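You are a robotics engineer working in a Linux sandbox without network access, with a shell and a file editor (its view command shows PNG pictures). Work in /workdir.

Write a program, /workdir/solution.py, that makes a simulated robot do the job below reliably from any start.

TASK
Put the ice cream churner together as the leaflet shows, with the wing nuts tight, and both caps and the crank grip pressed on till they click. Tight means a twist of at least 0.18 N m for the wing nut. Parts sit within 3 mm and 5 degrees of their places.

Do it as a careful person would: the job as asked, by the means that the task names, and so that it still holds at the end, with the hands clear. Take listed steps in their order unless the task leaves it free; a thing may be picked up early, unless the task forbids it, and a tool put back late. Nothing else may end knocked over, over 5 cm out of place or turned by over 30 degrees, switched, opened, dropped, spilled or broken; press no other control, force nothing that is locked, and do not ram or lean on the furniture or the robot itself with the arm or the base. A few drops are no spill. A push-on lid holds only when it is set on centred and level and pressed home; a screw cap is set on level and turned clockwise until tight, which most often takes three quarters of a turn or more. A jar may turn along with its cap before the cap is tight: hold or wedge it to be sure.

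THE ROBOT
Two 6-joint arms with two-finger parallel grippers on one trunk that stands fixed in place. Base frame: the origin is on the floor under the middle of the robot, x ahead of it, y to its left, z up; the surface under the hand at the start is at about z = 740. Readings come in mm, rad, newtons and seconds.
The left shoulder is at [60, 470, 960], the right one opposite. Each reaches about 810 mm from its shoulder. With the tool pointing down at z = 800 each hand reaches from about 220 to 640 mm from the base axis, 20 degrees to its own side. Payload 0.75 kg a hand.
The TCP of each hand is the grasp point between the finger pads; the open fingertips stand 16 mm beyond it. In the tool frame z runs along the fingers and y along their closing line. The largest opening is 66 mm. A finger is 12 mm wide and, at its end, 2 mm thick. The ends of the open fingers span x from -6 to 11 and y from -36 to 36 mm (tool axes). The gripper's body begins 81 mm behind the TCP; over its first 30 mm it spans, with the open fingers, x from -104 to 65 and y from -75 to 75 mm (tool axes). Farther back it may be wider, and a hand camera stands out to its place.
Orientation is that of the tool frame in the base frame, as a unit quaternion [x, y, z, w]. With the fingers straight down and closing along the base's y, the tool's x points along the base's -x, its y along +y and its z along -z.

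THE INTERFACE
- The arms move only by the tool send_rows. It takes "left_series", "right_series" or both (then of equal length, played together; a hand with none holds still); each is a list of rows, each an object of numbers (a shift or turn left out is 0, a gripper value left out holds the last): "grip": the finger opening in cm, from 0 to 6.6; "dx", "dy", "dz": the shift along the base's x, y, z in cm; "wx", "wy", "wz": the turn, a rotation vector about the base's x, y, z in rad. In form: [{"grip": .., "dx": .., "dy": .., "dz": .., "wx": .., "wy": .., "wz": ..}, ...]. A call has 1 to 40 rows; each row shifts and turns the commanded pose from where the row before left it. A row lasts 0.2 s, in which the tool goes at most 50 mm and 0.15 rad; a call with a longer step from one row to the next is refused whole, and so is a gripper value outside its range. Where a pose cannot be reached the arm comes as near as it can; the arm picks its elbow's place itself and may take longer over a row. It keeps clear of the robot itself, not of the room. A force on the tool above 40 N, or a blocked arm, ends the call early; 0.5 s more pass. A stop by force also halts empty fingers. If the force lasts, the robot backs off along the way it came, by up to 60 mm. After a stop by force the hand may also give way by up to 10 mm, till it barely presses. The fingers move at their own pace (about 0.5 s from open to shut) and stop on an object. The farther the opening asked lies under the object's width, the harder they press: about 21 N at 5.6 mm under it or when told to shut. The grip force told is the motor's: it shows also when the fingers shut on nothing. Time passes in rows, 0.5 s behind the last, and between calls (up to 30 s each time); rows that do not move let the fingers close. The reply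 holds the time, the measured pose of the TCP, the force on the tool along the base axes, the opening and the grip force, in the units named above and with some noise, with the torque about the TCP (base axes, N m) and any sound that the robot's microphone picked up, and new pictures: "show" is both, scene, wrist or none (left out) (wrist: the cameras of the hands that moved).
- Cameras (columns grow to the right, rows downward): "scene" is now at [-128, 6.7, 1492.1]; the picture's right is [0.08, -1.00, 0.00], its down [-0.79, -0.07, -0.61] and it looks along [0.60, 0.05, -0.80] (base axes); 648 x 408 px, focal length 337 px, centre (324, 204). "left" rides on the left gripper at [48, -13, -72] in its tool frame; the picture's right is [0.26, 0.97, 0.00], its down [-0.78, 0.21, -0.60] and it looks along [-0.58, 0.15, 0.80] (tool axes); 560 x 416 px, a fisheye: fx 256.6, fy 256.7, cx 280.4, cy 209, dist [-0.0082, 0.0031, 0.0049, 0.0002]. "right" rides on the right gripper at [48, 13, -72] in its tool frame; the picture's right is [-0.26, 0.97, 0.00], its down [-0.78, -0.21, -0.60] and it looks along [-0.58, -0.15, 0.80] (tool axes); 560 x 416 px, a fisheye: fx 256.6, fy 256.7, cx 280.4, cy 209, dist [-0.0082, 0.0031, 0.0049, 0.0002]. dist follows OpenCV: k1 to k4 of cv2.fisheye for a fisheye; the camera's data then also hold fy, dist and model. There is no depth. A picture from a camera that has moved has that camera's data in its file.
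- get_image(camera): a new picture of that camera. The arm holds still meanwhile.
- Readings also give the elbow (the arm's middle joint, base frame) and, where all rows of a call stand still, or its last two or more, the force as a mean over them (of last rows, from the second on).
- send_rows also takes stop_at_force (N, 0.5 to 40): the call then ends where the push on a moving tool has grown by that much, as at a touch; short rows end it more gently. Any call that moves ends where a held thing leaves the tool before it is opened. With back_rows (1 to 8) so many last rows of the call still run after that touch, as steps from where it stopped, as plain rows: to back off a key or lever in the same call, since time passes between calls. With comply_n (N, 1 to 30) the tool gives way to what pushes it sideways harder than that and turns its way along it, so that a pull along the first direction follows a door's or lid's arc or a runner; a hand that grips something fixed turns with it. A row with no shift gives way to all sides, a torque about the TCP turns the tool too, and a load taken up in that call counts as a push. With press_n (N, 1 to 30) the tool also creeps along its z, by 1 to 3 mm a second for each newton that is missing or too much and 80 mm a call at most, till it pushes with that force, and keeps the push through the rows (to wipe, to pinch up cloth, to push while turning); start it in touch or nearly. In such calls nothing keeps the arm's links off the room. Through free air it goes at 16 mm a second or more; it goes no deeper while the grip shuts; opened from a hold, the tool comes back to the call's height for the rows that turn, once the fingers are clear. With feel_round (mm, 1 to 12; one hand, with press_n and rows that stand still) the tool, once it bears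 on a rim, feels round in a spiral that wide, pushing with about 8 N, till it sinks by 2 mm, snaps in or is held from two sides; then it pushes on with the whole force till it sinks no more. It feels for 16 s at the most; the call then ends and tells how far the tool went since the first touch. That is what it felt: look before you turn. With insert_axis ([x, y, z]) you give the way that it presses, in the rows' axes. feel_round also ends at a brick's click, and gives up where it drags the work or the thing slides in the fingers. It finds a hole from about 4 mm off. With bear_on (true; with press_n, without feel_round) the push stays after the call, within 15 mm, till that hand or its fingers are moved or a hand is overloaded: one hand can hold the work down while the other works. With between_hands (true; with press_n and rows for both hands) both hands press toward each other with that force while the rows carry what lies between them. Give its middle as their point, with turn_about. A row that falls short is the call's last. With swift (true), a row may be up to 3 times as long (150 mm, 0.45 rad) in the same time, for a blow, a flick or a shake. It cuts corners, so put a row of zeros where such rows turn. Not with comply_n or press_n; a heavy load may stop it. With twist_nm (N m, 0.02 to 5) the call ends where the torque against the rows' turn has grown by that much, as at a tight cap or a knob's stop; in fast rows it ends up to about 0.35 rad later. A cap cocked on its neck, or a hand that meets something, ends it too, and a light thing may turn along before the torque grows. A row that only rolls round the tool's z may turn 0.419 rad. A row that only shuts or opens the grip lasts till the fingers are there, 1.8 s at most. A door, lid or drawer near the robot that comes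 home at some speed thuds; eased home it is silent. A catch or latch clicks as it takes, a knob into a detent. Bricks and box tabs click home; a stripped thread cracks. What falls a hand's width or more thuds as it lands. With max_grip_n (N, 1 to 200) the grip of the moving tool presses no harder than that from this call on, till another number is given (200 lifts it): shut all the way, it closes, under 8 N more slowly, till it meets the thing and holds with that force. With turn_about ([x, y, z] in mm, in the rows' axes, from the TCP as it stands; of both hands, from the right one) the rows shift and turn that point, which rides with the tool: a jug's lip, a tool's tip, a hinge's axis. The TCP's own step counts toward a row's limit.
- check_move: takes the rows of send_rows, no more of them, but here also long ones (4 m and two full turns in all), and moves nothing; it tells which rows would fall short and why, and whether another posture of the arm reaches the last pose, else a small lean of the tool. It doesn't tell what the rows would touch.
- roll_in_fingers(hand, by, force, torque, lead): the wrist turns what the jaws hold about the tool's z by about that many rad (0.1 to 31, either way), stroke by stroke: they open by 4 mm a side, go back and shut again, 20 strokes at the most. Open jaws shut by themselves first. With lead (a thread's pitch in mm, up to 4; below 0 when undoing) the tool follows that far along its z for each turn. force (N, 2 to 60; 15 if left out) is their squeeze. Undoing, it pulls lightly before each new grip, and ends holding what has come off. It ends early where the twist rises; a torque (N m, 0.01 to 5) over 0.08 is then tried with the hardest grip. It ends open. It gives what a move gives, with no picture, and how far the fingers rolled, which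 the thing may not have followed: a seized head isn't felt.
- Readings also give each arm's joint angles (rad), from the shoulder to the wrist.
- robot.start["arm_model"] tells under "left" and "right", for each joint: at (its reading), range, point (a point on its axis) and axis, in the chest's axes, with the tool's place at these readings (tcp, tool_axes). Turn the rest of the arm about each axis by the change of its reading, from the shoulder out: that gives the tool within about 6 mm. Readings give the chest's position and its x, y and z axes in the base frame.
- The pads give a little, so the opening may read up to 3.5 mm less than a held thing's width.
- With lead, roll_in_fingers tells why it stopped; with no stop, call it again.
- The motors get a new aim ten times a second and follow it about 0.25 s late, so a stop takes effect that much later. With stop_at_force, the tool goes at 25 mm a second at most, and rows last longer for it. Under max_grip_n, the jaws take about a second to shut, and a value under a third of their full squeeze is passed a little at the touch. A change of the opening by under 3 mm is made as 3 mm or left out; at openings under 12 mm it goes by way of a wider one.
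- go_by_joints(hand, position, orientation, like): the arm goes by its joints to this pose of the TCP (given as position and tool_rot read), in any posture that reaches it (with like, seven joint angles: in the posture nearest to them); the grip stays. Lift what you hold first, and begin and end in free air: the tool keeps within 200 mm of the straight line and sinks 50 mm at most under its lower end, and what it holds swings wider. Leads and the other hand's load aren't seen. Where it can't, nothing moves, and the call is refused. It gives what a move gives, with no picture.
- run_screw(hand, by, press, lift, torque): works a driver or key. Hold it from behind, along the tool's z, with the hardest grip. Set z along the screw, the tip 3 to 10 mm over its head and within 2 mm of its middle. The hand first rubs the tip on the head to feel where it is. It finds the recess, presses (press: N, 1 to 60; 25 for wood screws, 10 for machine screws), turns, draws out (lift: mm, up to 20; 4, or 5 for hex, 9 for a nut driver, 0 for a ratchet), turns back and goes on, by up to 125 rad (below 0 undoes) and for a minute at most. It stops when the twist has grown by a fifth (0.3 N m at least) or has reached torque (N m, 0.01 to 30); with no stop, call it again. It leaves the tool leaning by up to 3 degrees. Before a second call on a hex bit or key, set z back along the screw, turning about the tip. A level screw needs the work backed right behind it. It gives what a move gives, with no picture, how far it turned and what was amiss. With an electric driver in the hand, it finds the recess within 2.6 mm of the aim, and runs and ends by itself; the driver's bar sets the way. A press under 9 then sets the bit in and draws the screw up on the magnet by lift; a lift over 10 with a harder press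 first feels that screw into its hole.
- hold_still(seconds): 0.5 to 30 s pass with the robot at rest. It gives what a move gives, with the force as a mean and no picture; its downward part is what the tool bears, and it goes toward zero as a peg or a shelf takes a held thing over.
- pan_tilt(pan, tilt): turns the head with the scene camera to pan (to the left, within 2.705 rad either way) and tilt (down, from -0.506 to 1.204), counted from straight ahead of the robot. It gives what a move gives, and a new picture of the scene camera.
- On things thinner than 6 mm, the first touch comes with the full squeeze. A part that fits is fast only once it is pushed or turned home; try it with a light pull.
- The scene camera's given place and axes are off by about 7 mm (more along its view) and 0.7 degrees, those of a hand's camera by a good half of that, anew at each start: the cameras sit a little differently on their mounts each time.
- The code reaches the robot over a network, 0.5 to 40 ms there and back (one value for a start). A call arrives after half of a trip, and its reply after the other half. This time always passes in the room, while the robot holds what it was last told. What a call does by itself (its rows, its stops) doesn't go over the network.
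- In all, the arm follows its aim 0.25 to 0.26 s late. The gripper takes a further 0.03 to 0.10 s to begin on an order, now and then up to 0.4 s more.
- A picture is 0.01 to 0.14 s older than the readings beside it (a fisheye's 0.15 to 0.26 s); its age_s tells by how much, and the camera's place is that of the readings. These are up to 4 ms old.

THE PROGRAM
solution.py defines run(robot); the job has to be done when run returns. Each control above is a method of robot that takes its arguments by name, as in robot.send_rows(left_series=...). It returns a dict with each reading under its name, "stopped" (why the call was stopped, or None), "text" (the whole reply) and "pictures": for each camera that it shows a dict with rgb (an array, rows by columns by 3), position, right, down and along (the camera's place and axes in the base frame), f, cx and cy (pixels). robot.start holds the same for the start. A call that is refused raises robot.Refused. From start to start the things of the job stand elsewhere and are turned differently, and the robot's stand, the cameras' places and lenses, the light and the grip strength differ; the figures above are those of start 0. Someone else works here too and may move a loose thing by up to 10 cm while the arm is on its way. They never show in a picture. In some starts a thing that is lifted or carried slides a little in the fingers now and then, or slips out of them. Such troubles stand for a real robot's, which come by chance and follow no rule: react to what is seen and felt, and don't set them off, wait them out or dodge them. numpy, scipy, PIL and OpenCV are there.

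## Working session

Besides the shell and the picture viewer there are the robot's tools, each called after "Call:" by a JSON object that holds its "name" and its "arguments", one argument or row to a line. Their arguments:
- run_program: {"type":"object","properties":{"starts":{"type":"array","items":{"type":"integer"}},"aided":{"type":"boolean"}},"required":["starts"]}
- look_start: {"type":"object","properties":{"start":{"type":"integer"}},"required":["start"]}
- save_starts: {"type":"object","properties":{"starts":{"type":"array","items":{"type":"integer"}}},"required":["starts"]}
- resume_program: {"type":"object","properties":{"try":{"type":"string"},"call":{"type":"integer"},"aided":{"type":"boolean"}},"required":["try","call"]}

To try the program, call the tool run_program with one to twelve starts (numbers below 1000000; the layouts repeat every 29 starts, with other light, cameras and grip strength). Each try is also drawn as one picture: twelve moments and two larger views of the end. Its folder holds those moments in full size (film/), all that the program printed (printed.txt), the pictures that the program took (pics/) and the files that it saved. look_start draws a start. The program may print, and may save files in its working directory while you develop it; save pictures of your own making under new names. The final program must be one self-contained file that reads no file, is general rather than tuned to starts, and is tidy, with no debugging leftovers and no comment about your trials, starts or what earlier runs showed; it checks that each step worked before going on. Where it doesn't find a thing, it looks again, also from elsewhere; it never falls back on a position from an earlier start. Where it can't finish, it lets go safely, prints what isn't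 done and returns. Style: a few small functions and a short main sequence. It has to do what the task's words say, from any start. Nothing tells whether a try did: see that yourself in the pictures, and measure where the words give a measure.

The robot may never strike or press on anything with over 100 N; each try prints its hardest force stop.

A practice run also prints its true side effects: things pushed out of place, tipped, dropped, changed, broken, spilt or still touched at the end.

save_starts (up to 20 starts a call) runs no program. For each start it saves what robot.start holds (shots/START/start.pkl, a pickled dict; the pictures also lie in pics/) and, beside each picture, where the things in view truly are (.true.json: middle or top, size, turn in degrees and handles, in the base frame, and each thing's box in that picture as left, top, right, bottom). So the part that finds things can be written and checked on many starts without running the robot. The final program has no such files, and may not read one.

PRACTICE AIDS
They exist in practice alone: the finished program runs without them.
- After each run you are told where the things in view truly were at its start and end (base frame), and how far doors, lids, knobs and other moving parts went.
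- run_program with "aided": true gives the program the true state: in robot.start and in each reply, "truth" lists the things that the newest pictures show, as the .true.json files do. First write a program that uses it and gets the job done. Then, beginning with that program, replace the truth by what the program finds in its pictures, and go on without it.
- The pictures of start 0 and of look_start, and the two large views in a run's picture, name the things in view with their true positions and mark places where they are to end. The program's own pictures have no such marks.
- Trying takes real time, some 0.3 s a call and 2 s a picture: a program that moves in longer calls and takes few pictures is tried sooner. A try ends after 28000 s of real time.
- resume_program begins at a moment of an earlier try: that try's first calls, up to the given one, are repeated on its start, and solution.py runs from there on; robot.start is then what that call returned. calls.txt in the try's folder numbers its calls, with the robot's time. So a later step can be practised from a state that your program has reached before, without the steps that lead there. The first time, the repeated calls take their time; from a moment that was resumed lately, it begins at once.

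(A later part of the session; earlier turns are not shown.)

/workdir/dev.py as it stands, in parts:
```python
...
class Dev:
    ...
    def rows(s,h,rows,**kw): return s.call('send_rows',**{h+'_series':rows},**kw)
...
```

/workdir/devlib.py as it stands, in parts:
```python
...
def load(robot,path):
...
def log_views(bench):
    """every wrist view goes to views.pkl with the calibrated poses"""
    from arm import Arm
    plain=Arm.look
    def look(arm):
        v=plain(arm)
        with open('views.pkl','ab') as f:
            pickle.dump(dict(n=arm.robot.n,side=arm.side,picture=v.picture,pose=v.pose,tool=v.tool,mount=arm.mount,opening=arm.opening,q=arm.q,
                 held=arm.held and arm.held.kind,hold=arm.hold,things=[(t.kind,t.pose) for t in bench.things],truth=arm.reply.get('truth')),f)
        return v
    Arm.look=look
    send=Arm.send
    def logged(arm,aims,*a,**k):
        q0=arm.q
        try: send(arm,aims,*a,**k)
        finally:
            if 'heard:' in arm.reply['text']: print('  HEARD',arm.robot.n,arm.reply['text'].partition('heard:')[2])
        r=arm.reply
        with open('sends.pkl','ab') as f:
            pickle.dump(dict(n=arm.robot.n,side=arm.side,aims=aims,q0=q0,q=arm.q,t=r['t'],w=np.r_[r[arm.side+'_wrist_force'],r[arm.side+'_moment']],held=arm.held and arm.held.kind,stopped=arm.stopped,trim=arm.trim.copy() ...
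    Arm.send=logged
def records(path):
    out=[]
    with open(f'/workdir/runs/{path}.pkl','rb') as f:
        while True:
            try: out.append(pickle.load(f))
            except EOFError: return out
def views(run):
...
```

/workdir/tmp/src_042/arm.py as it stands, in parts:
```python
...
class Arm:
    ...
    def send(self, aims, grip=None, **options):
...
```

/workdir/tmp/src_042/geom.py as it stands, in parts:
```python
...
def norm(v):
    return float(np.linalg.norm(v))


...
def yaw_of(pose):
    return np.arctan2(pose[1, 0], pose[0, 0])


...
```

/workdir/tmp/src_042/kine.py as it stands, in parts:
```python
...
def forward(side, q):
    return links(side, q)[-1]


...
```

```bash
cd /workdir && export OMP_NUM_THREADS=1 OPENBLAS_NUM_THREADS=1; python3 - <<'EOF'
import re
s=open('devlib.py').read()
old=s[s.index("        try: send(arm,aims,*a,**k)"):s.index("    Arm.send=logged")]
new='''        held=arm.held and arm.held.kind
        try: send(arm,aims,*a,**k)
        finally:
            r=arm.reply
            if 'heard:' in r['text']: print('  HEARD',arm.robot.n,r['text'].partition('heard:')[2])
            with open('sends.pkl','ab') as f:
                pickle.dump(dict(n=arm.robot.n,side=arm.side,aims=aims,q0=q0,q=arm.q,t=r['t'],w=np.r_[r[arm.side+'_wrist_force'],r[arm.side+'_moment']],held=held,stopped=arm.stopped,trim=arm.trim.copy(),text=r['text']),f)
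'''
open('devlib.py','w').write(s.replace(old,new))
EOF
python3 - <<'EOF'
from devlib import *
from job import *
for run,n in (('041_start32',51),('041_start32',204),('041_start32',412),('041_start32',541),('042_start37',651),('042_start41',339),('042_start42',234),('042_start43',473)):
    R=records(run+'/sends'); i=max(k for k,d in enumerate(R) if d['n']<n); 
    d=R[i]; nx=[e for e in R[i+1:] if e['side']==d['side']][0]; j=i
    while j>0 and R[j]['held']: j-=1
    z0=forward(R[j]['side'],R[j]['q'])[:3,3]; T=forward(d['side'],nx['q0']); B=forward(d['side'],d['q'])
    print(run,n,d['held'] or '?','calls since grasp',i-j+1,'before',B[:3,3]-z0,'at',T[:3,3]-z0,'tilt %.0f'%np.degrees(np.arccos(-T[2,2])),'dt %.1f'%(nx['t']-R[j]['t']))
EOF
grep -n -A3 "left the tool" runs/04[12]_start{32,37,41,43}/printed.txt 2>/dev/null | grep "found\|fished" | cut -c1-160
```

```text
041_start32 51 ? calls since grasp 1 before [0. 0. 0.] at [ 0.21 -0.12 22.18] tilt 0 dt 2.7
041_start32 204 ? calls since grasp 1 before [0. 0. 0.] at [-1.52 -0.4  23.59] tilt 10 dt 2.8
041_start32 412 lid calls since grasp 3 before [ 0.39 -0.38 23.4 ] at [ 11.27 -73.88 123.41] tilt 6 dt 8.2
041_start32 541 bridge calls since grasp 3 before [ 0.18  1.28 19.8 ] at [-13.34  -4.12 120.3 ] tilt 6 dt 5.9
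042_start37 651 nut calls since grasp 3 before [ 0.2  -0.92 23.6 ] at [ 8.2  70.59 19.11] tilt 26 dt 9.2
042_start41 339 lid calls since grasp 3 before [ 0.28 -0.41 23.67] at [-10.1    6.37  87.16] tilt 14 dt 5.6
042_start42 234 pack calls since grasp 3 before [-1.12 -0.7  21.5 ] at [-14.54 -11.08  80.  ] tilt 4 dt 6.0
042_start43 473 ? calls since grasp 1 before [0. 0. 0.] at [ 0.29 -0.5  22.91] tilt 23 dt 3.1
runs/041_start32/printed.txt-170-  found lid 0.71 [296.06 190.83 753.  ] 0.0
runs/041_start32/printed.txt-211-  found bridge 0.54 [ 549.4  -259.98  765.51] 0.18
runs/042_start37/printed.txt-284-  found nut 0.55 [ 490.06 -331.26  746.31] 1.68
runs/042_start41/printed.txt-167-  found lid 0.62 [268.29 144.55 753.  ] 0.0
```

```bash
cd /workdir && grep -h "^stock\|found" runs/042_start42/printed.txt | cut -c1-420 | head -24; grep -h "^things" runs/042_*/printed.txt; python3 - <<'EOF'
import json,glob
d=json.load(open(sorted(glob.glob('shots/5/pics/*scene*.true.json'))[0]))
for t in (d['things'] if isinstance(d,dict) else d):
    if 'pack' in t['name']: print(t)
EOF
```

```text
stock [('pack', 0.6), ('pack', 0.6), ('pack', 0.45), ('pack', 0.49), ('large gear', 0.51), ('lid', 0.54), ('bridge', 0.69), ('can', 0.44), ('dasher', 0.53), ('small gear', 0.67), ('rest', 0.69), ('grip', 0.61), ('white cap', 0.54), ('black cap', 0.49), ('nut', 0.56)]
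  found nut 0.58 [476.58 -25.75 746.21] 1.69
stock [('pack', 0.56), ('pack', 0.11), ('pack', 0.43), ('large gear', 0.57), ('lid', 0.6), ('bridge', 0.67), ('can', 0.52), ('dasher', 0.51), ('small gear', 0.67), ('rest', 0.69), ('grip', 0.64), ('white cap', 0.62), ('black cap', 0.3), ('nut', 0.53), ('nut', 0.56)]
  found pack 0.59 [517.44 481.55 755.75] 1.57
  found black cap 0.47 [ 633.97 -123.62  748.  ] 0.0
stock [('large gear', 0.57), ('lid', 0.56), ('bridge', 0.62), ('can', 0.44), ('dasher', 0.53), ('small gear', 0.64), ('rest', 0.58), ('grip', 0.62), ('white cap', 0.6), ('nut', 0.55), ('nut', 0.51), ('pack', 0.54), ('black cap', 0.42)]
stock [('large gear', 0.5), ('lid', 0.6), ('bridge', 0.65), ('can', 0.44), ('dasher', 0.54), ('small gear', 0.65), ('rest', 0.61), ('grip', 0.61), ('white cap', 0.56), ('nut', 0.46), ('nut', 0.58), ('pack', 0.56), ('black cap', 0.41)]
stock [('large gear', 0.56), ('lid', 0.57), ('bridge', 0.66), ('can', 0.42), ('dasher', 0.5), ('small gear', 0.63), ('rest', 0.64), ('grip', 0.62), ('white cap', 0.59), ('nut', 0.54), ('nut', 0.57), ('pack', 0.58), ('black cap', 0.43)]
stock [('large gear', 0.57), ('lid', 0.54), ('bridge', 0.67), ('can', 0.42), ('dasher', 0.52), ('small gear', 0.61), ('rest', 0.66), ('grip', 0.65), ('white cap', 0.65), ('nut', 0.52), ('nut', 0.51), ('pack', 0.59), ('black cap', 0.4)]
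stock [('large gear', 0.57), ('lid', 0.6), ('bridge', 0.63), ('can', 0.42), ('dasher', 0.52), ('small gear', 0.66), ('rest', 0.62), ('grip', 0.59), ('white cap', 0.54), ('nut', 0.45), ('nut', 0.6), ('pack', 0.54), ('black cap', 0.43)]
stock [('large gear', 0.59), ('lid', 0.62), ('bridge', 0.62), ('can', 0.47), ('dasher', 0.5), ('small gear', 0.62), ('rest', 0.58), ('grip', 0.66), ('white cap', 0.61), ('nut', 0.52), ('nut', 0.54), ('pack', 0.55), ('black cap', 0.37)]
  found black cap 0.55 [515.99 555.74 748.  ] 0.0
stock [('large gear', 0.56), ('lid', 0.58), ('bridge', 0.63), ('can', 0.47), ('dasher', 0.51), ('small gear', 0.65), ('rest', 0.63), ('grip', 0.61), ('white cap', 0.64), ('nut', 0.54), ('nut', 0.59), ('pack', 0.57), ('black cap', 0.52)]
stock [('large gear', 0.5), ('lid', 0.58), ('bridge', 0.64), ('can', 0.44), ('dasher', 0.52), ('small gear', 0.64), ('rest', 0.6), ('grip', 0.61), ('white cap', 0.52), ('nut', 0.44), ('nut', 0.58), ('pack', 0.53), ('black cap', 0.6)]
things [('tub', 0.48), ('pack', 0.57), ('pack', 0.52), ('pack', 0.63), ('pack', 0.54), ('large gear', 0.55), ('lid', 0.58), ('bridge', 0.74), ('can', 0.57), ('dasher', 0.54), ('small gear', 0.73), ('rest', 0.69), ('grip', 0.69), ('white cap', 0.57), ('black cap', 0.69), ('nut', 0.6), ('nut', 0.66)]
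things [('tub', 0.47), ('pack', 0.58), ('pack', 0.63), ('pack', 0.53), ('pack', 0.52), ('large gear', 0.6), ('lid', 0.68), ('bridge', 0.75), ('can', 0.41), ('dasher', 0.49), ('small gear', 0.64), ('rest', 0.67), ('grip', 0.62), ('white cap', 0.55), ('black cap', 0.6), ('nut', 0.69), ('nut', 0.53)]
things [('tub', 0.41), ('pack', 0.55), ('pack', 0.55), ('pack', 0.55), ('pack', 0.58), ('large gear', 0.47), ('lid', 0.64), ('bridge', 0.54), ('can', 0.45), ('dasher', 0.47), ('small gear', 0.51), ('grip', 0.62), ('black cap', 0.53), ('nut', 0.55), ('nut', 0.49), ('rest', 0.54), ('white cap', 0.44)]
things [('tub', 0.47), ('pack', 0.56), ('pack', 0.69), ('pack', 0.51), ('pack', 0.48), ('large gear', 0.64), ('lid', 0.58), ('bridge', 0.63), ('can', 0.52), ('dasher', 0.53), ('small gear', 0.62), ('rest', 0.67), ('grip', 0.68), ('white cap', 0.59), ('black cap', 0.63), ('nut', 0.6), ('nut', 0.54)]
things [('tub', 0.51), ('pack', 0.56), ('pack', 0.61), ('pack', 0.57), ('pack', 0.51), ('large gear', 0.65), ('lid', 0.58), ('bridge', 0.73), ('can', 0.4), ('dasher', 0.47), ('small gear', 0.64), ('rest', 0.71), ('grip', 0.66), ('white cap', 0.55), ('black cap', 0.55), ('nut', 0.62), ('nut', 0.59)]
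things [('tub', 0.5), ('pack', 0.61), ('pack', 0.56), ('pack', 0.56), ('pack', 0.42), ('large gear', 0.62), ('lid', 0.6), ('bridge', 0.74), ('can', 0.57), ('dasher', 0.51), ('small gear', 0.7), ('grip', 0.73), ('white cap', 0.66), ('black cap', 0.72), ('nut', 0.67), ('nut', 0.58)]
{'name': 'cold pack', 'centre': [513.0, 512.0, 789.0], 'size': [31.0, 84.0, 99.0], 'yaw': -180.0, 'tilt': 0, 'foot_top_z': [740.0, 839.0], 'box': [147, 156, 187, 183]}
{'name': 'cold pack', 'centre': [361.0, 560.0, 789.0], 'size': [31.0, 84.0, 99.0], 'yaw': -32.0, 'tilt': 0, 'foot_top_z': [740.0, 839.0], 'box': [109, 194, 147, 231]}
{'name': 'cold pack', 'centre': [556.0, 394.0, 789.0], 'size': [31.0, 84.0, 99.0], 'yaw': 128.0, 'tilt': 0, 'foot_top_z': [740.0, 839.0], 'box': [201, 143, 224, 182]}
{'name': 'cold pack', 'centre': [467.0, 275.0, 789.0], 'size': [31.0, 84.0, 99.0], 'yaw': 129.0, 'tilt': 0, 'foot_top_z': [740.0, 839.0], 'box': [234, 166, 257, 207]}
```

```bash
cd /workdir && grep -v "hold\|over\|sink" runs/042_start37/printed.txt | awk '/churner/{printf "%s ", $0; next} {print}' | sed -n 1,400p | grep -o "churner [0-9.]* \[[^]]*\]\|carry [0-9]* [a-z ]*\|Trying.*\|drag.*\|site.*" | awk '/churner/{gsub(/[\[\]]/," "); if (($3*$3+$4*$4)>9 || $8*$8>4) print; next} {print}' | cut -c1-120 | head -90
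```

```text
site [360. -70.] 2.53 ['grip', 'white cap', 'nut']
carry 39 white cap right 
site [360. -70.] 2.53 ['grip', 'nut']
carry 60 grip right 
site [360. -70.] 2.53 ['nut']
carry 83 nut right 
site [360. -70.] 2.53 []
drag 10 1 0.24
dragged [ 0.32 -0.48 -3.89 -0.01  0.    0.01]
site [358.3  -66.35] 2.64 []
carry 117 pack left 
carry 158 pack left 
carry 198 pack left 
churner 0.11   5.21  1.07  0.02 -0.   -0.    0.57 
carry 256 pack left 
Trying again: the hand is held up. @ 287
carry 335 pack left 
carry 377 pack left 
Trying again: the hand is held up. @ 404
carry 450 pack left 
carry 491 can left 
carry 526 dasher left 
carry 569 lid left 
carry 604 bridge right 
carry 636 nut right 
Trying again: stopped in row 24 (right hand): the held thing left the tool; the commanded pose is now the measured one. 
carry 692 nut right 
carry 712 nut right 
carry 847 nut right 
carry 871 nut right 
carry 1023 small gear right 
carry 1051 large gear left 
carry 1074 large gear left 
carry 1105 grip right 
carry 1135 black cap right 
carry 1168 white cap right 
```

```bash
cd /workdir && export OMP_NUM_THREADS=1 OPENBLAS_NUM_THREADS=1; cat > drift.py <<'EOF'
from devlib import *
from job import *
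for run in sys.argv[1:]:
    print('==',run); last=None
    with open(f'runs/{run}/views.pkl','rb') as f:
        while True:
            try: d=pickle.load(f)
            except EOFError: break
            p=[p for k,p in d['things'] if k=='tub'][0]; cur=np.r_[p[:2,3],np.degrees(yaw_of(p))]
            if last is None or norm(cur[:2]-last[:2])>6 or abs(cur[2]-last[2])>5:
                print(d['n'],d['held'],cur,end=' | '); last=cur
    print()
EOF
python3 drift.py 042_start37 042_start39 042_start41 042_start43 042_start56
```

```text
== 042_start37
43 None [421.76  43.01 179.41] | 117 None [360.25 -70.69 145.38] | 121 None [358.3  -66.35 151.06] | 259 None [308.82 -70.63 118.15] | 
== 042_start39
43 None [ 438.4  -124.57   89.94] | 100 None [318.49 -37.74 148.29] | 104 None [334.26 -44.67 144.75] | 121 pack [332.64 -45.26 134.84] | 
== 042_start41
43 None [430.51  -4.56  98.53] | 53 None [292.21 -25.56 148.22] | 606 None [295.55 -30.63 142.22] | 868 None [289.55 -29.95 140.79] | 1044 black cap [294.83 -33.2  144.27] | 
== 042_start43
42 None [437.18   8.1   93.85] | 96 None [315.79 -44.11 144.4 ] | 100 None [321.39 -44.75 138.75] | 924 None [315.39 -46.8  132.21] | 
== 042_start56
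42 None [319.62 110.54  15.75] | 75 None [289.57 -14.43 -26.16] | 
```

```bash
cd /workdir && export OMP_NUM_THREADS=1 OPENBLAS_NUM_THREADS=1; cat src/geom.py src/kine.py | grep -v "^$" | head -140; cat build.py
```

```text
from collections import namedtuple
from contextlib import suppress
from functools import cache, cached_property
from itertools import product
import cv2
import numpy as np
from numpy.linalg import inv
from scipy.spatial import ConvexHull
from scipy.spatial.transform import Rotation
X, Y, Z = np.eye(3)
TABLE = 740.0
# ---------------------------------------------------------------- geometry
def unit(v):
    return v / np.maximum(np.linalg.norm(v, axis=-1, keepdims=True), 1e-9)
def norm(v):
    return float(np.linalg.norm(v))
def wrap(angle, period=2 * np.pi):
    return (angle + period / 2) % period - period / 2
def frame(at=(0, 0, 0), turn=(0, 0, 0)):
    """A pose (4 by 4) from a place and a rotation vector or matrix."""
    pose = np.eye(4)
    turn = np.asarray(turn, float)
    pose[:3, :3] = turn if turn.ndim == 2 else cv2.Rodrigues(turn)[0]
    pose[:3, 3] = at
    return pose
def turned(axis, angle):
    return frame(turn=axis * angle)
def apply(pose, points):
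    return np.asarray(points, float) @ pose[:3, :3].T + pose[:3, 3]
def rotvec(pose):
    return Rotation.from_matrix(pose[:3, :3]).as_rotvec()
def yaw_of(pose):
    return np.arctan2(pose[1, 0], pose[0, 0])
def lean_of(pose):
    return np.arccos(np.clip(pose[2, 2], -1, 1))
def upright(x, y, yaw=0.0, z=TABLE):
    return frame((x, y, z), Z * yaw)
def nudged(pose, step):
    """The pose shifted by step[:3] and turned about its own origin by step[3:]."""
    return frame(pose[:3, 3] + step[:3], frame(turn=step[3:])[:3, :3] @ pose[:3, :3])
def gap(a, b):
    """The step that nudges pose a onto pose b."""
    return np.r_[b[:3, 3] - a[:3, 3], rotvec(b @ inv(a))]
def polar(radius, angles):
    return np.stack([radius * np.cos(angles), radius * np.sin(angles)], -1)
def circle(radius, count=32, at=(0, 0)):
    return polar(radius, np.arange(count) * 2 * np.pi / count) + at
def lattice(low, high, step):
    return np.stack(np.meshgrid(*[np.arange(a, b, step) for a, b in zip(low, high)], indexing="ij"), -1)
def level(points, z):
    return np.concatenate([points, np.full_like(points[..., :1], z)], -1)
def about(arm):
    """Turns a step about a point into the same step about an origin that lies arm before it."""
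    return np.block([[np.eye(3), np.cross(np.eye(3), arm)], [np.zeros((3, 3)), np.eye(3)]])
from geom import *
# ---------------------------------------------------------------- kinematics
SIDES = {"left": 1, "right": -1}
UPPER, FORE, HAND = np.array([59.55, 0, 300]), 300.0, 199.75
LOWEST = np.array([-2.6, -1.5, 0.40, -2.0, 0.15, -2.95])
HIGHEST = np.array([2.6, 1.24, 2.9, 2.0, 2.1, 2.95])
def shoulder(side):
    return np.array([60, 470 * SIDES[side], 960.0])
def links(side, q):
    """The frames of the six joints and of the tool."""
    steps = ((shoulder(side), Z, q[0]), (0 * X, Y, q[1]), (UPPER, Y, q[2] - np.pi / 2), (0 * X, X, q[3]),
             (FORE * X, Y, q[4]), (0 * X, X, q[5]), (HAND * X, Y, np.pi / 2))
    frames = [np.eye(4)]
    for at, axis, angle in steps:
        frames.append(frames[-1] @ frame(at, axis * angle))
    return frames[1:]
def forward(side, q):
    return links(side, q)[-1]
def jacobian(side, q):
    *joints, tool = links(side, q)
    axes = [joint[:3, i] for joint, i in zip(joints, (2, 1, 1, 0, 1, 0))]
    return np.array([np.r_[np.cross(a, tool[:3, 3] - j[:3, 3]), a] for a, j in zip(axes, joints)]).T
def backward(side, tools):
    """The joint angles for one tool pose or an array of them, with the elbow up and the wrist bent down."""
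    x, y, z = np.moveaxis(tools[..., :3, 3] - HAND * tools[..., :3, 2] - shoulder(side), -1, 0)
    upper, crank, span = norm(UPPER), np.arctan2(UPPER[0], UPPER[2]), np.sqrt(x * x + y * y + z * z)
    lift = np.arccos(np.clip((upper ** 2 + span ** 2 - FORE ** 2) / (2 * upper * span), -1, 1))
    fold = np.arccos(np.clip((upper ** 2 + FORE ** 2 - span ** 2) / (2 * upper * FORE), -1, 1))
    q = [np.arctan2(y, x), np.arctan2(np.hypot(x, y), z) - lift - crank, np.pi - fold + crank]
    c0, s0, c, s = np.cos(q[0]), np.sin(q[0]), np.sin(q[1] + q[2]), -np.cos(q[1] + q[2])
    forearm = np.moveaxis([[c0 * c, s0 * c, -s], [-s0, c0, 0 * s], [c0 * s, s0 * s, c]], (0, 1), (-2, -1))
    m = forearm @ tools[..., :3, :3]
    return np.stack(q + [np.arctan2(m[..., 1, 2], -m[..., 2, 2]), np.arccos(np.clip(m[..., 0, 2], -1, 1)),
                         np.arctan2(m[..., 0, 1], -m[..., 0, 0])], -1)
def leeway(q):
    """How far a posture is from the nearest joint limit (rad, below zero if beyond it)."""
    return np.minimum(q - LOWEST, HIGHEST - q).min(-1)
def tool_pose(at, heading, tilt=0.0, roll=0.0):
    """The tool pointing down, tilted toward the heading, then rolled about its own axis."""
    return frame(at, Z * heading) @ turned(Y, np.pi - tilt) @ turned(Z, roll)
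"""build.py [OUT]: joins src/ into one file without the dev lines"""
import re,sys,ast
ORDER='geom shapes view fit kine hand parts arm things tune plan bench job'.split()
HEAD='''"""Puts the ice cream churner together as its leaflet shows.

The hands' cameras find the parts by fitting their shapes to the pictures, which also calibrates the arms.
The tub is slid to where both arms reach it, and the parts are fitted in the leaflet's order, each one checked.
Lengths are in mm, angles in rad, and poses are 4 by 4 matrices in the base frame.
"""
'''
out=[]
for name in ORDER:
    lines=[l for l in open(f'src/{name}.py').read().split('\n') if not re.match(r'from \w+ import \*',l) and not l.endswith('# DEV') and not re.match(r'\s*trace\(',l)]
    out.append('\n'.join(lines).strip('\n'))
text=HEAD+re.sub(r'\n{4,}','\n\n\n','\n\n\n'.join(out))+'\n'
tree=ast.parse(text); names=[]
for n in tree.body:
    if isinstance(n,(ast.FunctionDef,ast.ClassDef)): names.append(n.name)
    elif isinstance(n,ast.Assign): names+=[x.id for t in n.targets for x in ast.walk(t) if isinstance(x,ast.Name)]
print('twice:',{n for n in names if names.count(n)>1},'unused:',[n for n in names if len(re.findall(r'\b'+n+r'\b',text))<2 and n!='run'])
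print('long:',[i+1 for i,l in enumerate(text.split('\n')) if len(l)>120],'dev:',re.findall(r'robot\.n\b|DEG|DEV',text),text.count('\n'),'lines')
open(sys.argv[1] if len(sys.argv)>1 else 'tmp/final.py','w').write(text)
```

```bash
cd /workdir && export OMP_NUM_THREADS=1 OPENBLAS_NUM_THREADS=1; sed -n 120,136p runs/042_start39/printed.txt | cut -c1-120; PAD=15 SIZE=480 python3 v.py 042_start39 pack 232 238 389 395 399 401 || python3 v.py 042_start39 pack | cut -c1-1500
```

```text
stock [('pack', 0.55), ('pack', 0.57), ('large gear', 0.55), ('lid', 0.62), ('bridge', 0.7), ('can', 0.44), ('dasher', 0
STATE 368 real 1064 s cpu 116 s rss 409
carry 368 pack left 0.62 [370.72 373.16 789.5 ]
  see 371 pack 0.65 [ 0.68 -0.77 -0.69  0.02 -0.06  0.15]
  shut 21.5 21 [-0.39  0.92  0.89] 23.4
  hold 379 0.7 [-5.1   0.4   3.13  0.25  3.18 -0.2 ] 21.5
  hold 382 0.73 [-1.7  -0.01 -0.73 -0.03  0.97  0.09] 21.5
  hold 384 0.68 [ 0.05 -0.97 -0.01 -0.43  0.03 -0.24] 21.5
  hold 386 0.68 [ 0.46  0.64  0.36  0.28 -0.29  0.17] 21.5
  churner 0.56 [-1.07  1.32 -0.3  -0.    0.03  0.17] 1
  see 386 tub 0.55 [-0.17  0.06 -0.26 -0.01  0.04  0.03]
  hold 392 0.67 [ 3.17 -0.42  1.83 -0.29 -1.93  0.03] 21.5
  over 82 [ 3.86  0.2  81.89 -0.07 -1.86 -0.25]
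  hold 394 0.64 [ 2.23 -0.43  1.36 -0.28 -1.36  0.01] 21.5
  over 82 [ 3.11 -0.49 84.38 -0.26 -1.59 -0.12]
  sink 69.0 [ 3.05 -1.76 77.98 -0.78 -0.11  0.42] [-2.4, 5.3, 2.0]
  hold 399 0.68 [-2.84  0.12 -1.62  0.23  1.72 -0.25] 21.5
[(43, None), (51, 'lid'), (54, 'lid'), (61, None), (65, None), (75, 'small gear'), (78, 'small gear'), (86, None), (90, None), (100, None), (104, None), (111, 'pack'), (113, 'pack'), (115, 'pack'), (121, 'pack'), (125, 'pack'), (129, 'pack'), (133, 'pack'), (138, 'pack'), (142, None), (146, None), (155, 'pack'), (158, 'pack'), (160, 'pack'), (166, 'pack'), (172, 'pack'), (177, 'pack'), (183, 'pack'), (187, None), (190, None), (198, 'pack'), (201, 'pack'), (209, None), (212, None), (219, 'pack'), (222, 'pack'), (224, 'pack'), (226, 'pack'), (232, 'pack'), (238, 'pack'), (257, None), (259, None), (261, None), (263, None), (265, None), (267, None), (269, None), (271, None), (274, None), (276, None), (278, None), (280, None), (282, None), (284, None), (286, None), (288, None), (292, None), (299, 'pack'), (302, 'pack'), (304, 'pack'), (306, 'pack'), (312, 'pack'), (318, 'pack'), (336, None), (338, None), (340, None), (342, None), (344, None), (346, None), (348, None), (350, None), (353, None), (355, None), (357, None), (359, None), (361, None), (363, None), (365, None), (367, None), (371, None), (379, 'pack'), (382, 'pack'), (384, 'pack'), (386, 'pack'), (392, 'pack'), (394, 'pack'), (399, 'pack'), (401, 'pack'), (407, 'pack'), (409, 'pack'), (415, 'pack'), (433, None), (435, None), (437, None), (439, None), (441, None), (443, None), (445, None), (447, None), (450, None), (452, None), (454, None), (456, None), (458, None), (460, None), (462, None), (464, None), (468, None), (475, Traceback (most recent call last):
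  File "/workdir/v.py", line 9, in <module>
    v=V[int(n)]; items=[]
      ~^^^^^^^^
KeyError: 389
```

```bash
cd /workdir && export OMP_NUM_THREADS=1 OPENBLAS_NUM_THREADS=1; PAD=15 SIZE=480 python3 v.py 042_start39 pack 379 386 392 394 399 401
```

```text
(no output)
```

View /workdir/tmp/a.png

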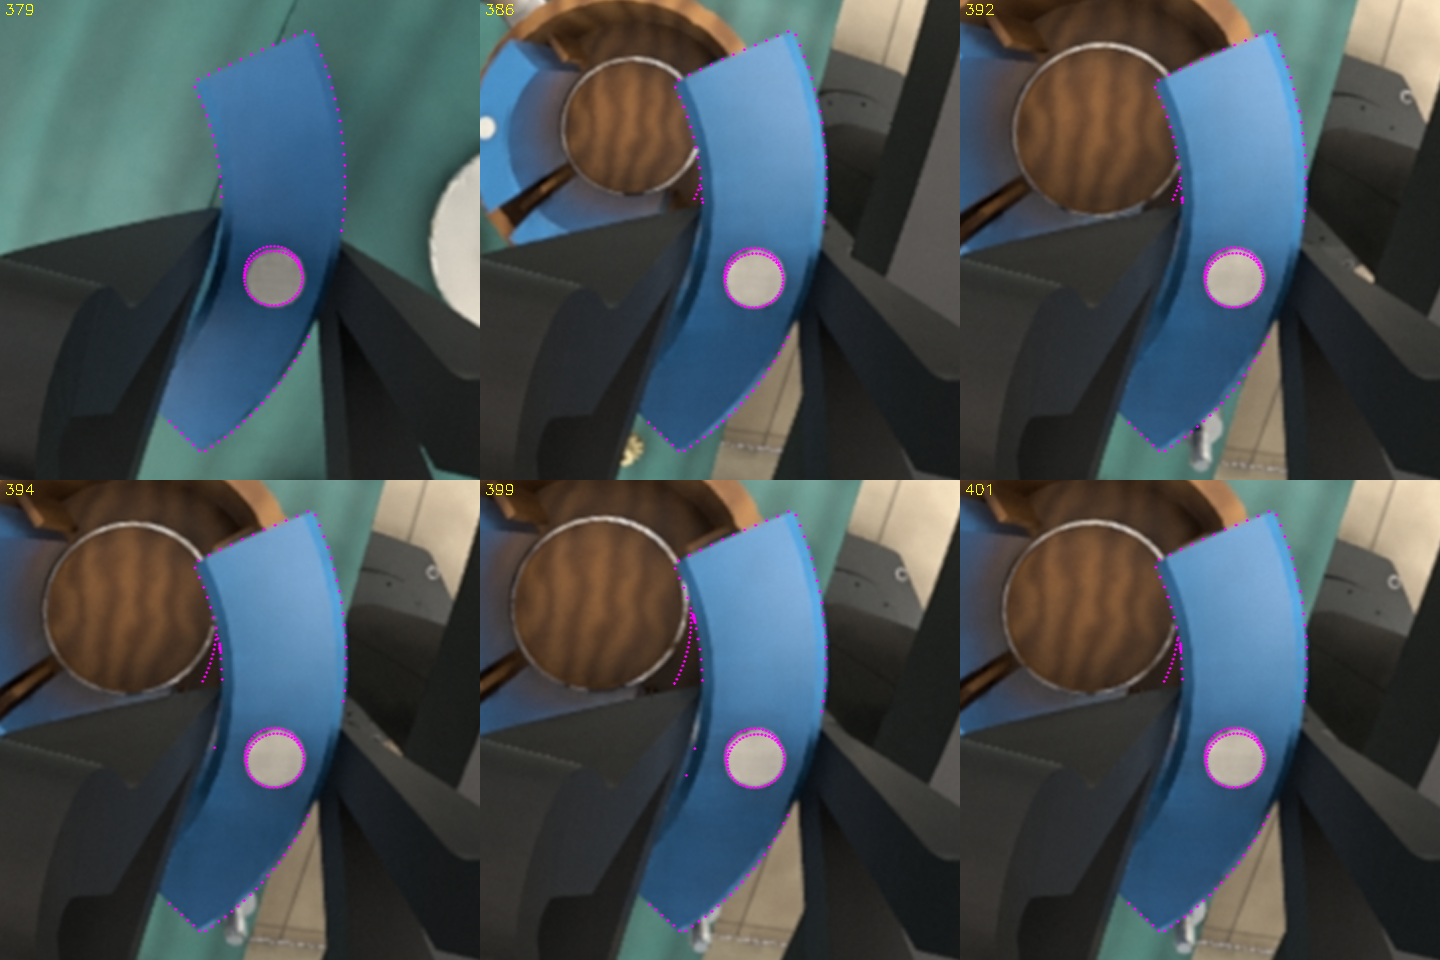

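```bash
cd /workdir && export OMP_NUM_THREADS=1 OPENBLAS_NUM_THREADS=1; cat > tilt.py <<'EOF'
from devlib import *
from job import *
kind=sys.argv[1]
for run in sys.argv[2:]:
    print('==',run); rows=[]
    with open(f'runs/{run}/views.pkl','rb') as f:
        while True:
            try: d=pickle.load(f)
            except EOFError: break
            if d['held']==kind:
                H=d['hold']; cam=(H@d['mount'])[:3,3]-(H@np.r_[PINCH,1])[:3]
                y=H[:3,1]*np.sign(H[0,1])
                rows.append((np.degrees(np.arccos(cam[2]/norm(cam))),np.degrees(np.arcsin(y[2])),np.degrees(np.arctan2(H[1,2],-H[2,2]))))
            elif rows:
                R=np.array(rows); print(d['n'],'view %.0f'%R[0,0],'tilt across',R[:,1].round(1),'pivot',(R[:,2]-R[0,2]).round(1)); rows=[]
EOF
python3 tilt.py pack 042_start37 042_start39 042_start41 042_start43 042_start56
```

```text
== 042_start37
158 view 18 tilt across [0.2 0.9 0.8 0.8 0.7 0.7 0.9 0.7] pivot [ 0.  -0.2 -0.1 -0.2 -0.  -0.1  0.  -0.2]
198 view 58 tilt across [-0.   0.5  0.   0.  -0.2 -0.   0.2] pivot [0.  0.4 2.4 2.5 2.8 1.2 1.5]
224 view 38 tilt across [0.  0.7] pivot [0.  0.1]
303 view 19 tilt across [-0.1  1.9  0.9  1.3  3.7  2.4] pivot [ 0.  -0.1 -0.1 -0.3 -0.6 -0.4]
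377 view 19 tilt across [-0.   1.7  1.4  1.7  3.9  3.3  2.2] pivot [ 0.  -0.  -2.1 -2.3 -2.5 -2.6 -4.3]
418 view 58 tilt across [-0.3  0.4  0.4  0.5] pivot [ 0.  -0.6 -0.5 -0.5]
491 view 58 tilt across [-0.2  0.7  0.7  0.7  0.7  1.   1. ] pivot [ 0.  -0.6 -0.5 -0.5 -0.5 -0.3 -0.2]
== 042_start39
142 view 26 tilt across [0.  0.6 0.5 0.5 0.4 0.4 0.4 0.4] pivot [ 0.  -0.4 -0.4 -0.1 -0.1 -0.2 -0.3 -1. ]
187 view 56 tilt across [-0.1  0.9  0.9  1.   0.7  0.8  1.2] pivot [ 0.  -0.7  0.2  0.2  0.4  0.3  0.3]
209 view 56 tilt across [0.2 1. ] pivot [ 0.  -0.2]
257 view 16 tilt across [-0.3  1.6  0.6  0.6  1.5  1.3] pivot [ 0.  -0.5 -0.4 -1.3 -0.4 -0.7]
336 view 16 tilt across [-0.4  2.   1.7  1.2  1.   0.7] pivot [ 0.  -0.6 -0.6 -0.6 -0.4 -0.6]
433 view 17 tilt across [-0.   3.1  2.1  2.1  2.4  4.3  5.7  4.   2.3  1.6  1.6] pivot [ 0.  -0.7 -0.7 -1.1 -0.9 -1.1 -1.4 -1.1 -0.7  1.7  1.7]
503 view 16 tilt across [-0.1  2.1  0.7  1.9  0.9  1.   0.9] pivot [ 0.  -0.6 -0.6 -0.9 -0.4 -0.8 -2. ]
528 view 65 tilt across [-17.1  -4.5] pivot [0.  1.2]
566 view 10 tilt across [-0.2  0.4  0.4  0.3  0.5  0.2  0.5] pivot [ 0.  -0.6 -0.3 -0.7 -0.9 -0.7 -0.7]
== 042_start41
91 view 27 tilt across [0.1 0.8 0.7 0.7 0.2 0.2 0.4] pivot [ 0.  -0.2 -0.1  0.1 -0.5 -0.4 -0.6]
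123 view 27 tilt across [0.1 0.5 0.5 0.3 0.7] pivot [ 0.  -0.6 -0.2 -0.5 -0.4]
163 view 56 tilt across [-0.2  0.1  0.3  0.2  0.4  0.3  0.6] pivot [ 0.  -0.3 -0.9 -1.  -0.9 -1.1 -1.6]
203 view 56 tilt across [0.3 1.  0.5 0.6 0.6] pivot [ 0.  -0.4  1.3  1.1  1.1]
269 view 57 tilt across [-0.3  0.4  0.5  0.5  0.5  0.6] pivot [ 0.  -0.6 -0.6 -0.5 -0.6 -0.6]
== 042_start43
129 view 30 tilt across [-0.1  0.3  0.2  0.2  0.   0.1] pivot [ 0.  -0.7 -0.5 -0.3 -0.6 -0.4]
163 view 49 tilt across [0.  0.4 0.3 0.4 0.  0.1] pivot [ 0.  -0.1 -0.2 -0.1  0.1  0.1]
185 view 12 tilt across [0.1 0.5] pivot [ 0.  -0.2]
223 view 21 tilt across [0.1 1.  1.  0.6 1.1 0.9 0.9 0.9 3.5] pivot [ 0.  -0.4 -0.3 -1.  -0.7 -1.6 -1.4 -1.4 -1.5]
245 view 9 tilt across [0.1 0.7] pivot [0.  0.7]
288 view 8 tilt across [-0.2  0.9  1.2 -0.2  0.6  0.7  2.3  3.2] pivot [ 0.  -0.2 -0.1 -0.4 -0.3 -0.4 -0.5 -0.9]
== 042_start56
111 view 29 tilt across [0.1 0.5 0.3 0.4 0.5 0.4 0.4 0.4] pivot [ 0.  -0.3 -0.5 -0.3 -0.2 -0.4 -0.3 -0.3]
143 view 29 tilt across [-0.2  0.2  0.2  0.   0.3] pivot [ 0.  -0.5 -0.2 -0.4 -0.4]
178 view 20 tilt across [-0.1  0.7  0.7  0.5  0.5  0.6] pivot [ 0.  -0.1  0.   0.  -0.1  0.1]
200 view 58 tilt across [-0.1  0.6] pivot [ 0.  -0.1]
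239 view 57 tilt across [-0.1  0.8  1.2  1.2  1.2  1.1  1.1] pivot [ 0.  -0.1  1.3  1.2  1.4  1.3  1.3]
```

```bash
cd /workdir && export OMP_NUM_THREADS=1 OPENBLAS_NUM_THREADS=1; sed -i 's/y=H\[:3,1\]\*np.sign(H\[0,1\])/y=H[:3,1]*(np.sign(H[0,1]) if kind=="pack" else 1)/; s/np.degrees(np.arctan2(H\[1,2\],-H\[2,2\]))/np.degrees(np.arctan2(H[2,0],-H[2,2]))/' tilt.py; for k in "small gear" "large gear" lid dasher grip "white cap"; do echo "#### $k"; python3 tilt.py "$k" 042_start37 042_start39 042_start43 042_start56 | grep -v ==; done
```

```text
#### small gear
1051 view 30 tilt across [0.3 0.3 0.7 0.9 0.1 0.2] pivot [ 0.   0.3 -0.3 -0.2 -0.3 -0.1]
86 view 16 tilt across [-0.2 -0.5] pivot [ 0.  -0.1]
1071 view 46 tilt across [-0.2 -0.2  0.2  0.2  0.3  0.2] pivot [ 0.   0.3 -0.2 -0.2 -0.3 -0.2]
59 view 29 tilt across [0.3 0.1] pivot [0.  0.6]
862 view 29 tilt across [0.2 0.4 0.4 0.3 0.4 0.4] pivot [ 0.   0.6 -0.1 -0.1 -0.1 -0. ]
60 view 28 tilt across [-0.1  0.1] pivot [0.  0.3]
781 view 28 tilt across [-0.   0.5  0.   0.3  0.1] pivot [ 0.  -0.2 -0.3 -0.1 -0.2]
#### large gear
1074 view 14 tilt across [-0.1 -0.4] pivot [ 0.  -0.3]
1105 view 48 tilt across [-0.1 -0.1 -0.2 -0.1 -0.1 -0.1] pivot [ 0.  -0.  -0.  -0.1 -0.1 -0.1]
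1099 view 21 tilt across [-0.2 -0.3 -0.3 -0.4 -0.3 -0.4] pivot [ 0.  -0.3 -0.3 -0.4 -0.4 -0.3]
894 view 19 tilt across [-0.1 -0.   0.1 -0.1 -0.1 -0.1] pivot [ 0.   0.   0.2 -0.1 -0.1 -0.1]
812 view 16 tilt across [0.2 0.  0.2 0.1 0.1 0.1] pivot [ 0.  -0.3 -0.3 -0.4 -0.4 -0.3]
#### lid
604 view 48 tilt across [ 0.1 -0.2 -0.1 -0.1 -0.2 -0.3 -0.2] pivot [0.  0.2 0.2 0.3 0.4 0.4 0.4]
61 view 26 tilt across [-0.  -0.2] pivot [ 0.  -0.2]
670 view 16 tilt across [ 0.2  0.  -0.  -0.1 -0.2 -0.1] pivot [ 0.  -0.1  0.7  0.5  0.3  0.6]
81 view 30 tilt across [-0.3 -0.4] pivot [0.  0.6]
388 view 21 tilt across [-0.  -0.1 -0.3 -0.2 -0.4 -0.4] pivot [ 0.  -0.1  0.5  0.   0.  -0.2]
342 view 39 tilt across [ 0.4 -0.2 -0.2 -0.2 -0.2 -0.2 -0.1] pivot [0.  0.5 0.4 0.4 0.3 0.3 0.8]
#### dasher
569 view 48 tilt across [-0.1  0.2  0.1 -0.  -0.  -0.   0.3] pivot [ 0.  -0.6 -0.5 -0.5 -0.5 -0.5 -0.9]
637 view 45 tilt across [ 0.4  0.4  0.2  0.2  0.2  0.2 -0.5] pivot [ 0.  -0.2 -0.3 -0.2 -0.2 -0.1 -0.5]
355 view 49 tilt across [0.1 0.1 0.  0.1 0.1 0.1] pivot [ 0.  -0.3 -0.3 -0.3 -0.5 -0.3]
306 view 48 tilt across [-0.  -0.  -0.1 -0.  -0.  -0. ] pivot [ 0.  -0.4 -0.5 -0.5 -0.5 -0.5]
#### grip
83 view 22 tilt across [0.3 0.3] pivot [0.  0.3]
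1135 view 30 tilt across [0.4 0.5 0.5 0.4 0.4] pivot [ 0.  -0.4 -0.4 -0.3 -0.4]
1128 view 89 tilt across [-0.2  0.1  0.  -0.   0.1] pivot [ 0.  -0.9 -0.3 -0.6 -0.4]
920 view 88 tilt across [-0.5 -0.7 -0.9 -0.6] pivot [ 0.  -0.9 -1.  -1.3]
842 view 25 tilt across [ 0.   0.3  0.2 -0.1  0. ] pivot [ 0.  -0.  -0.4 -0.4 -0.5]
#### white cap
60 view 30 tilt across [-0.1  0.3] pivot [ 0.  -0.3]
1197 view 30 tilt across [0.1 0.4 0.1 0.3 0.4] pivot [ 0.  -0.4 -1.3 -1.3 -1.4]
1338 view 40 tilt across [ 0.1  0.6  0.2 -0.   0.3 -0.5] pivot [ 0.   0.1 -0.4 -1.8 -0.6 -1.2]
980 view 20 tilt across [0.2 0.3 0.5 0.2 0.4] pivot [ 0.  -0.9 -0.8 -0.6 -0.6]
904 view 48 tilt across [ 0.1 -0.1 -0.4 -0.4 -0.3] pivot [ 0.  -0.  -0.6 -0.6 -0.3]
```

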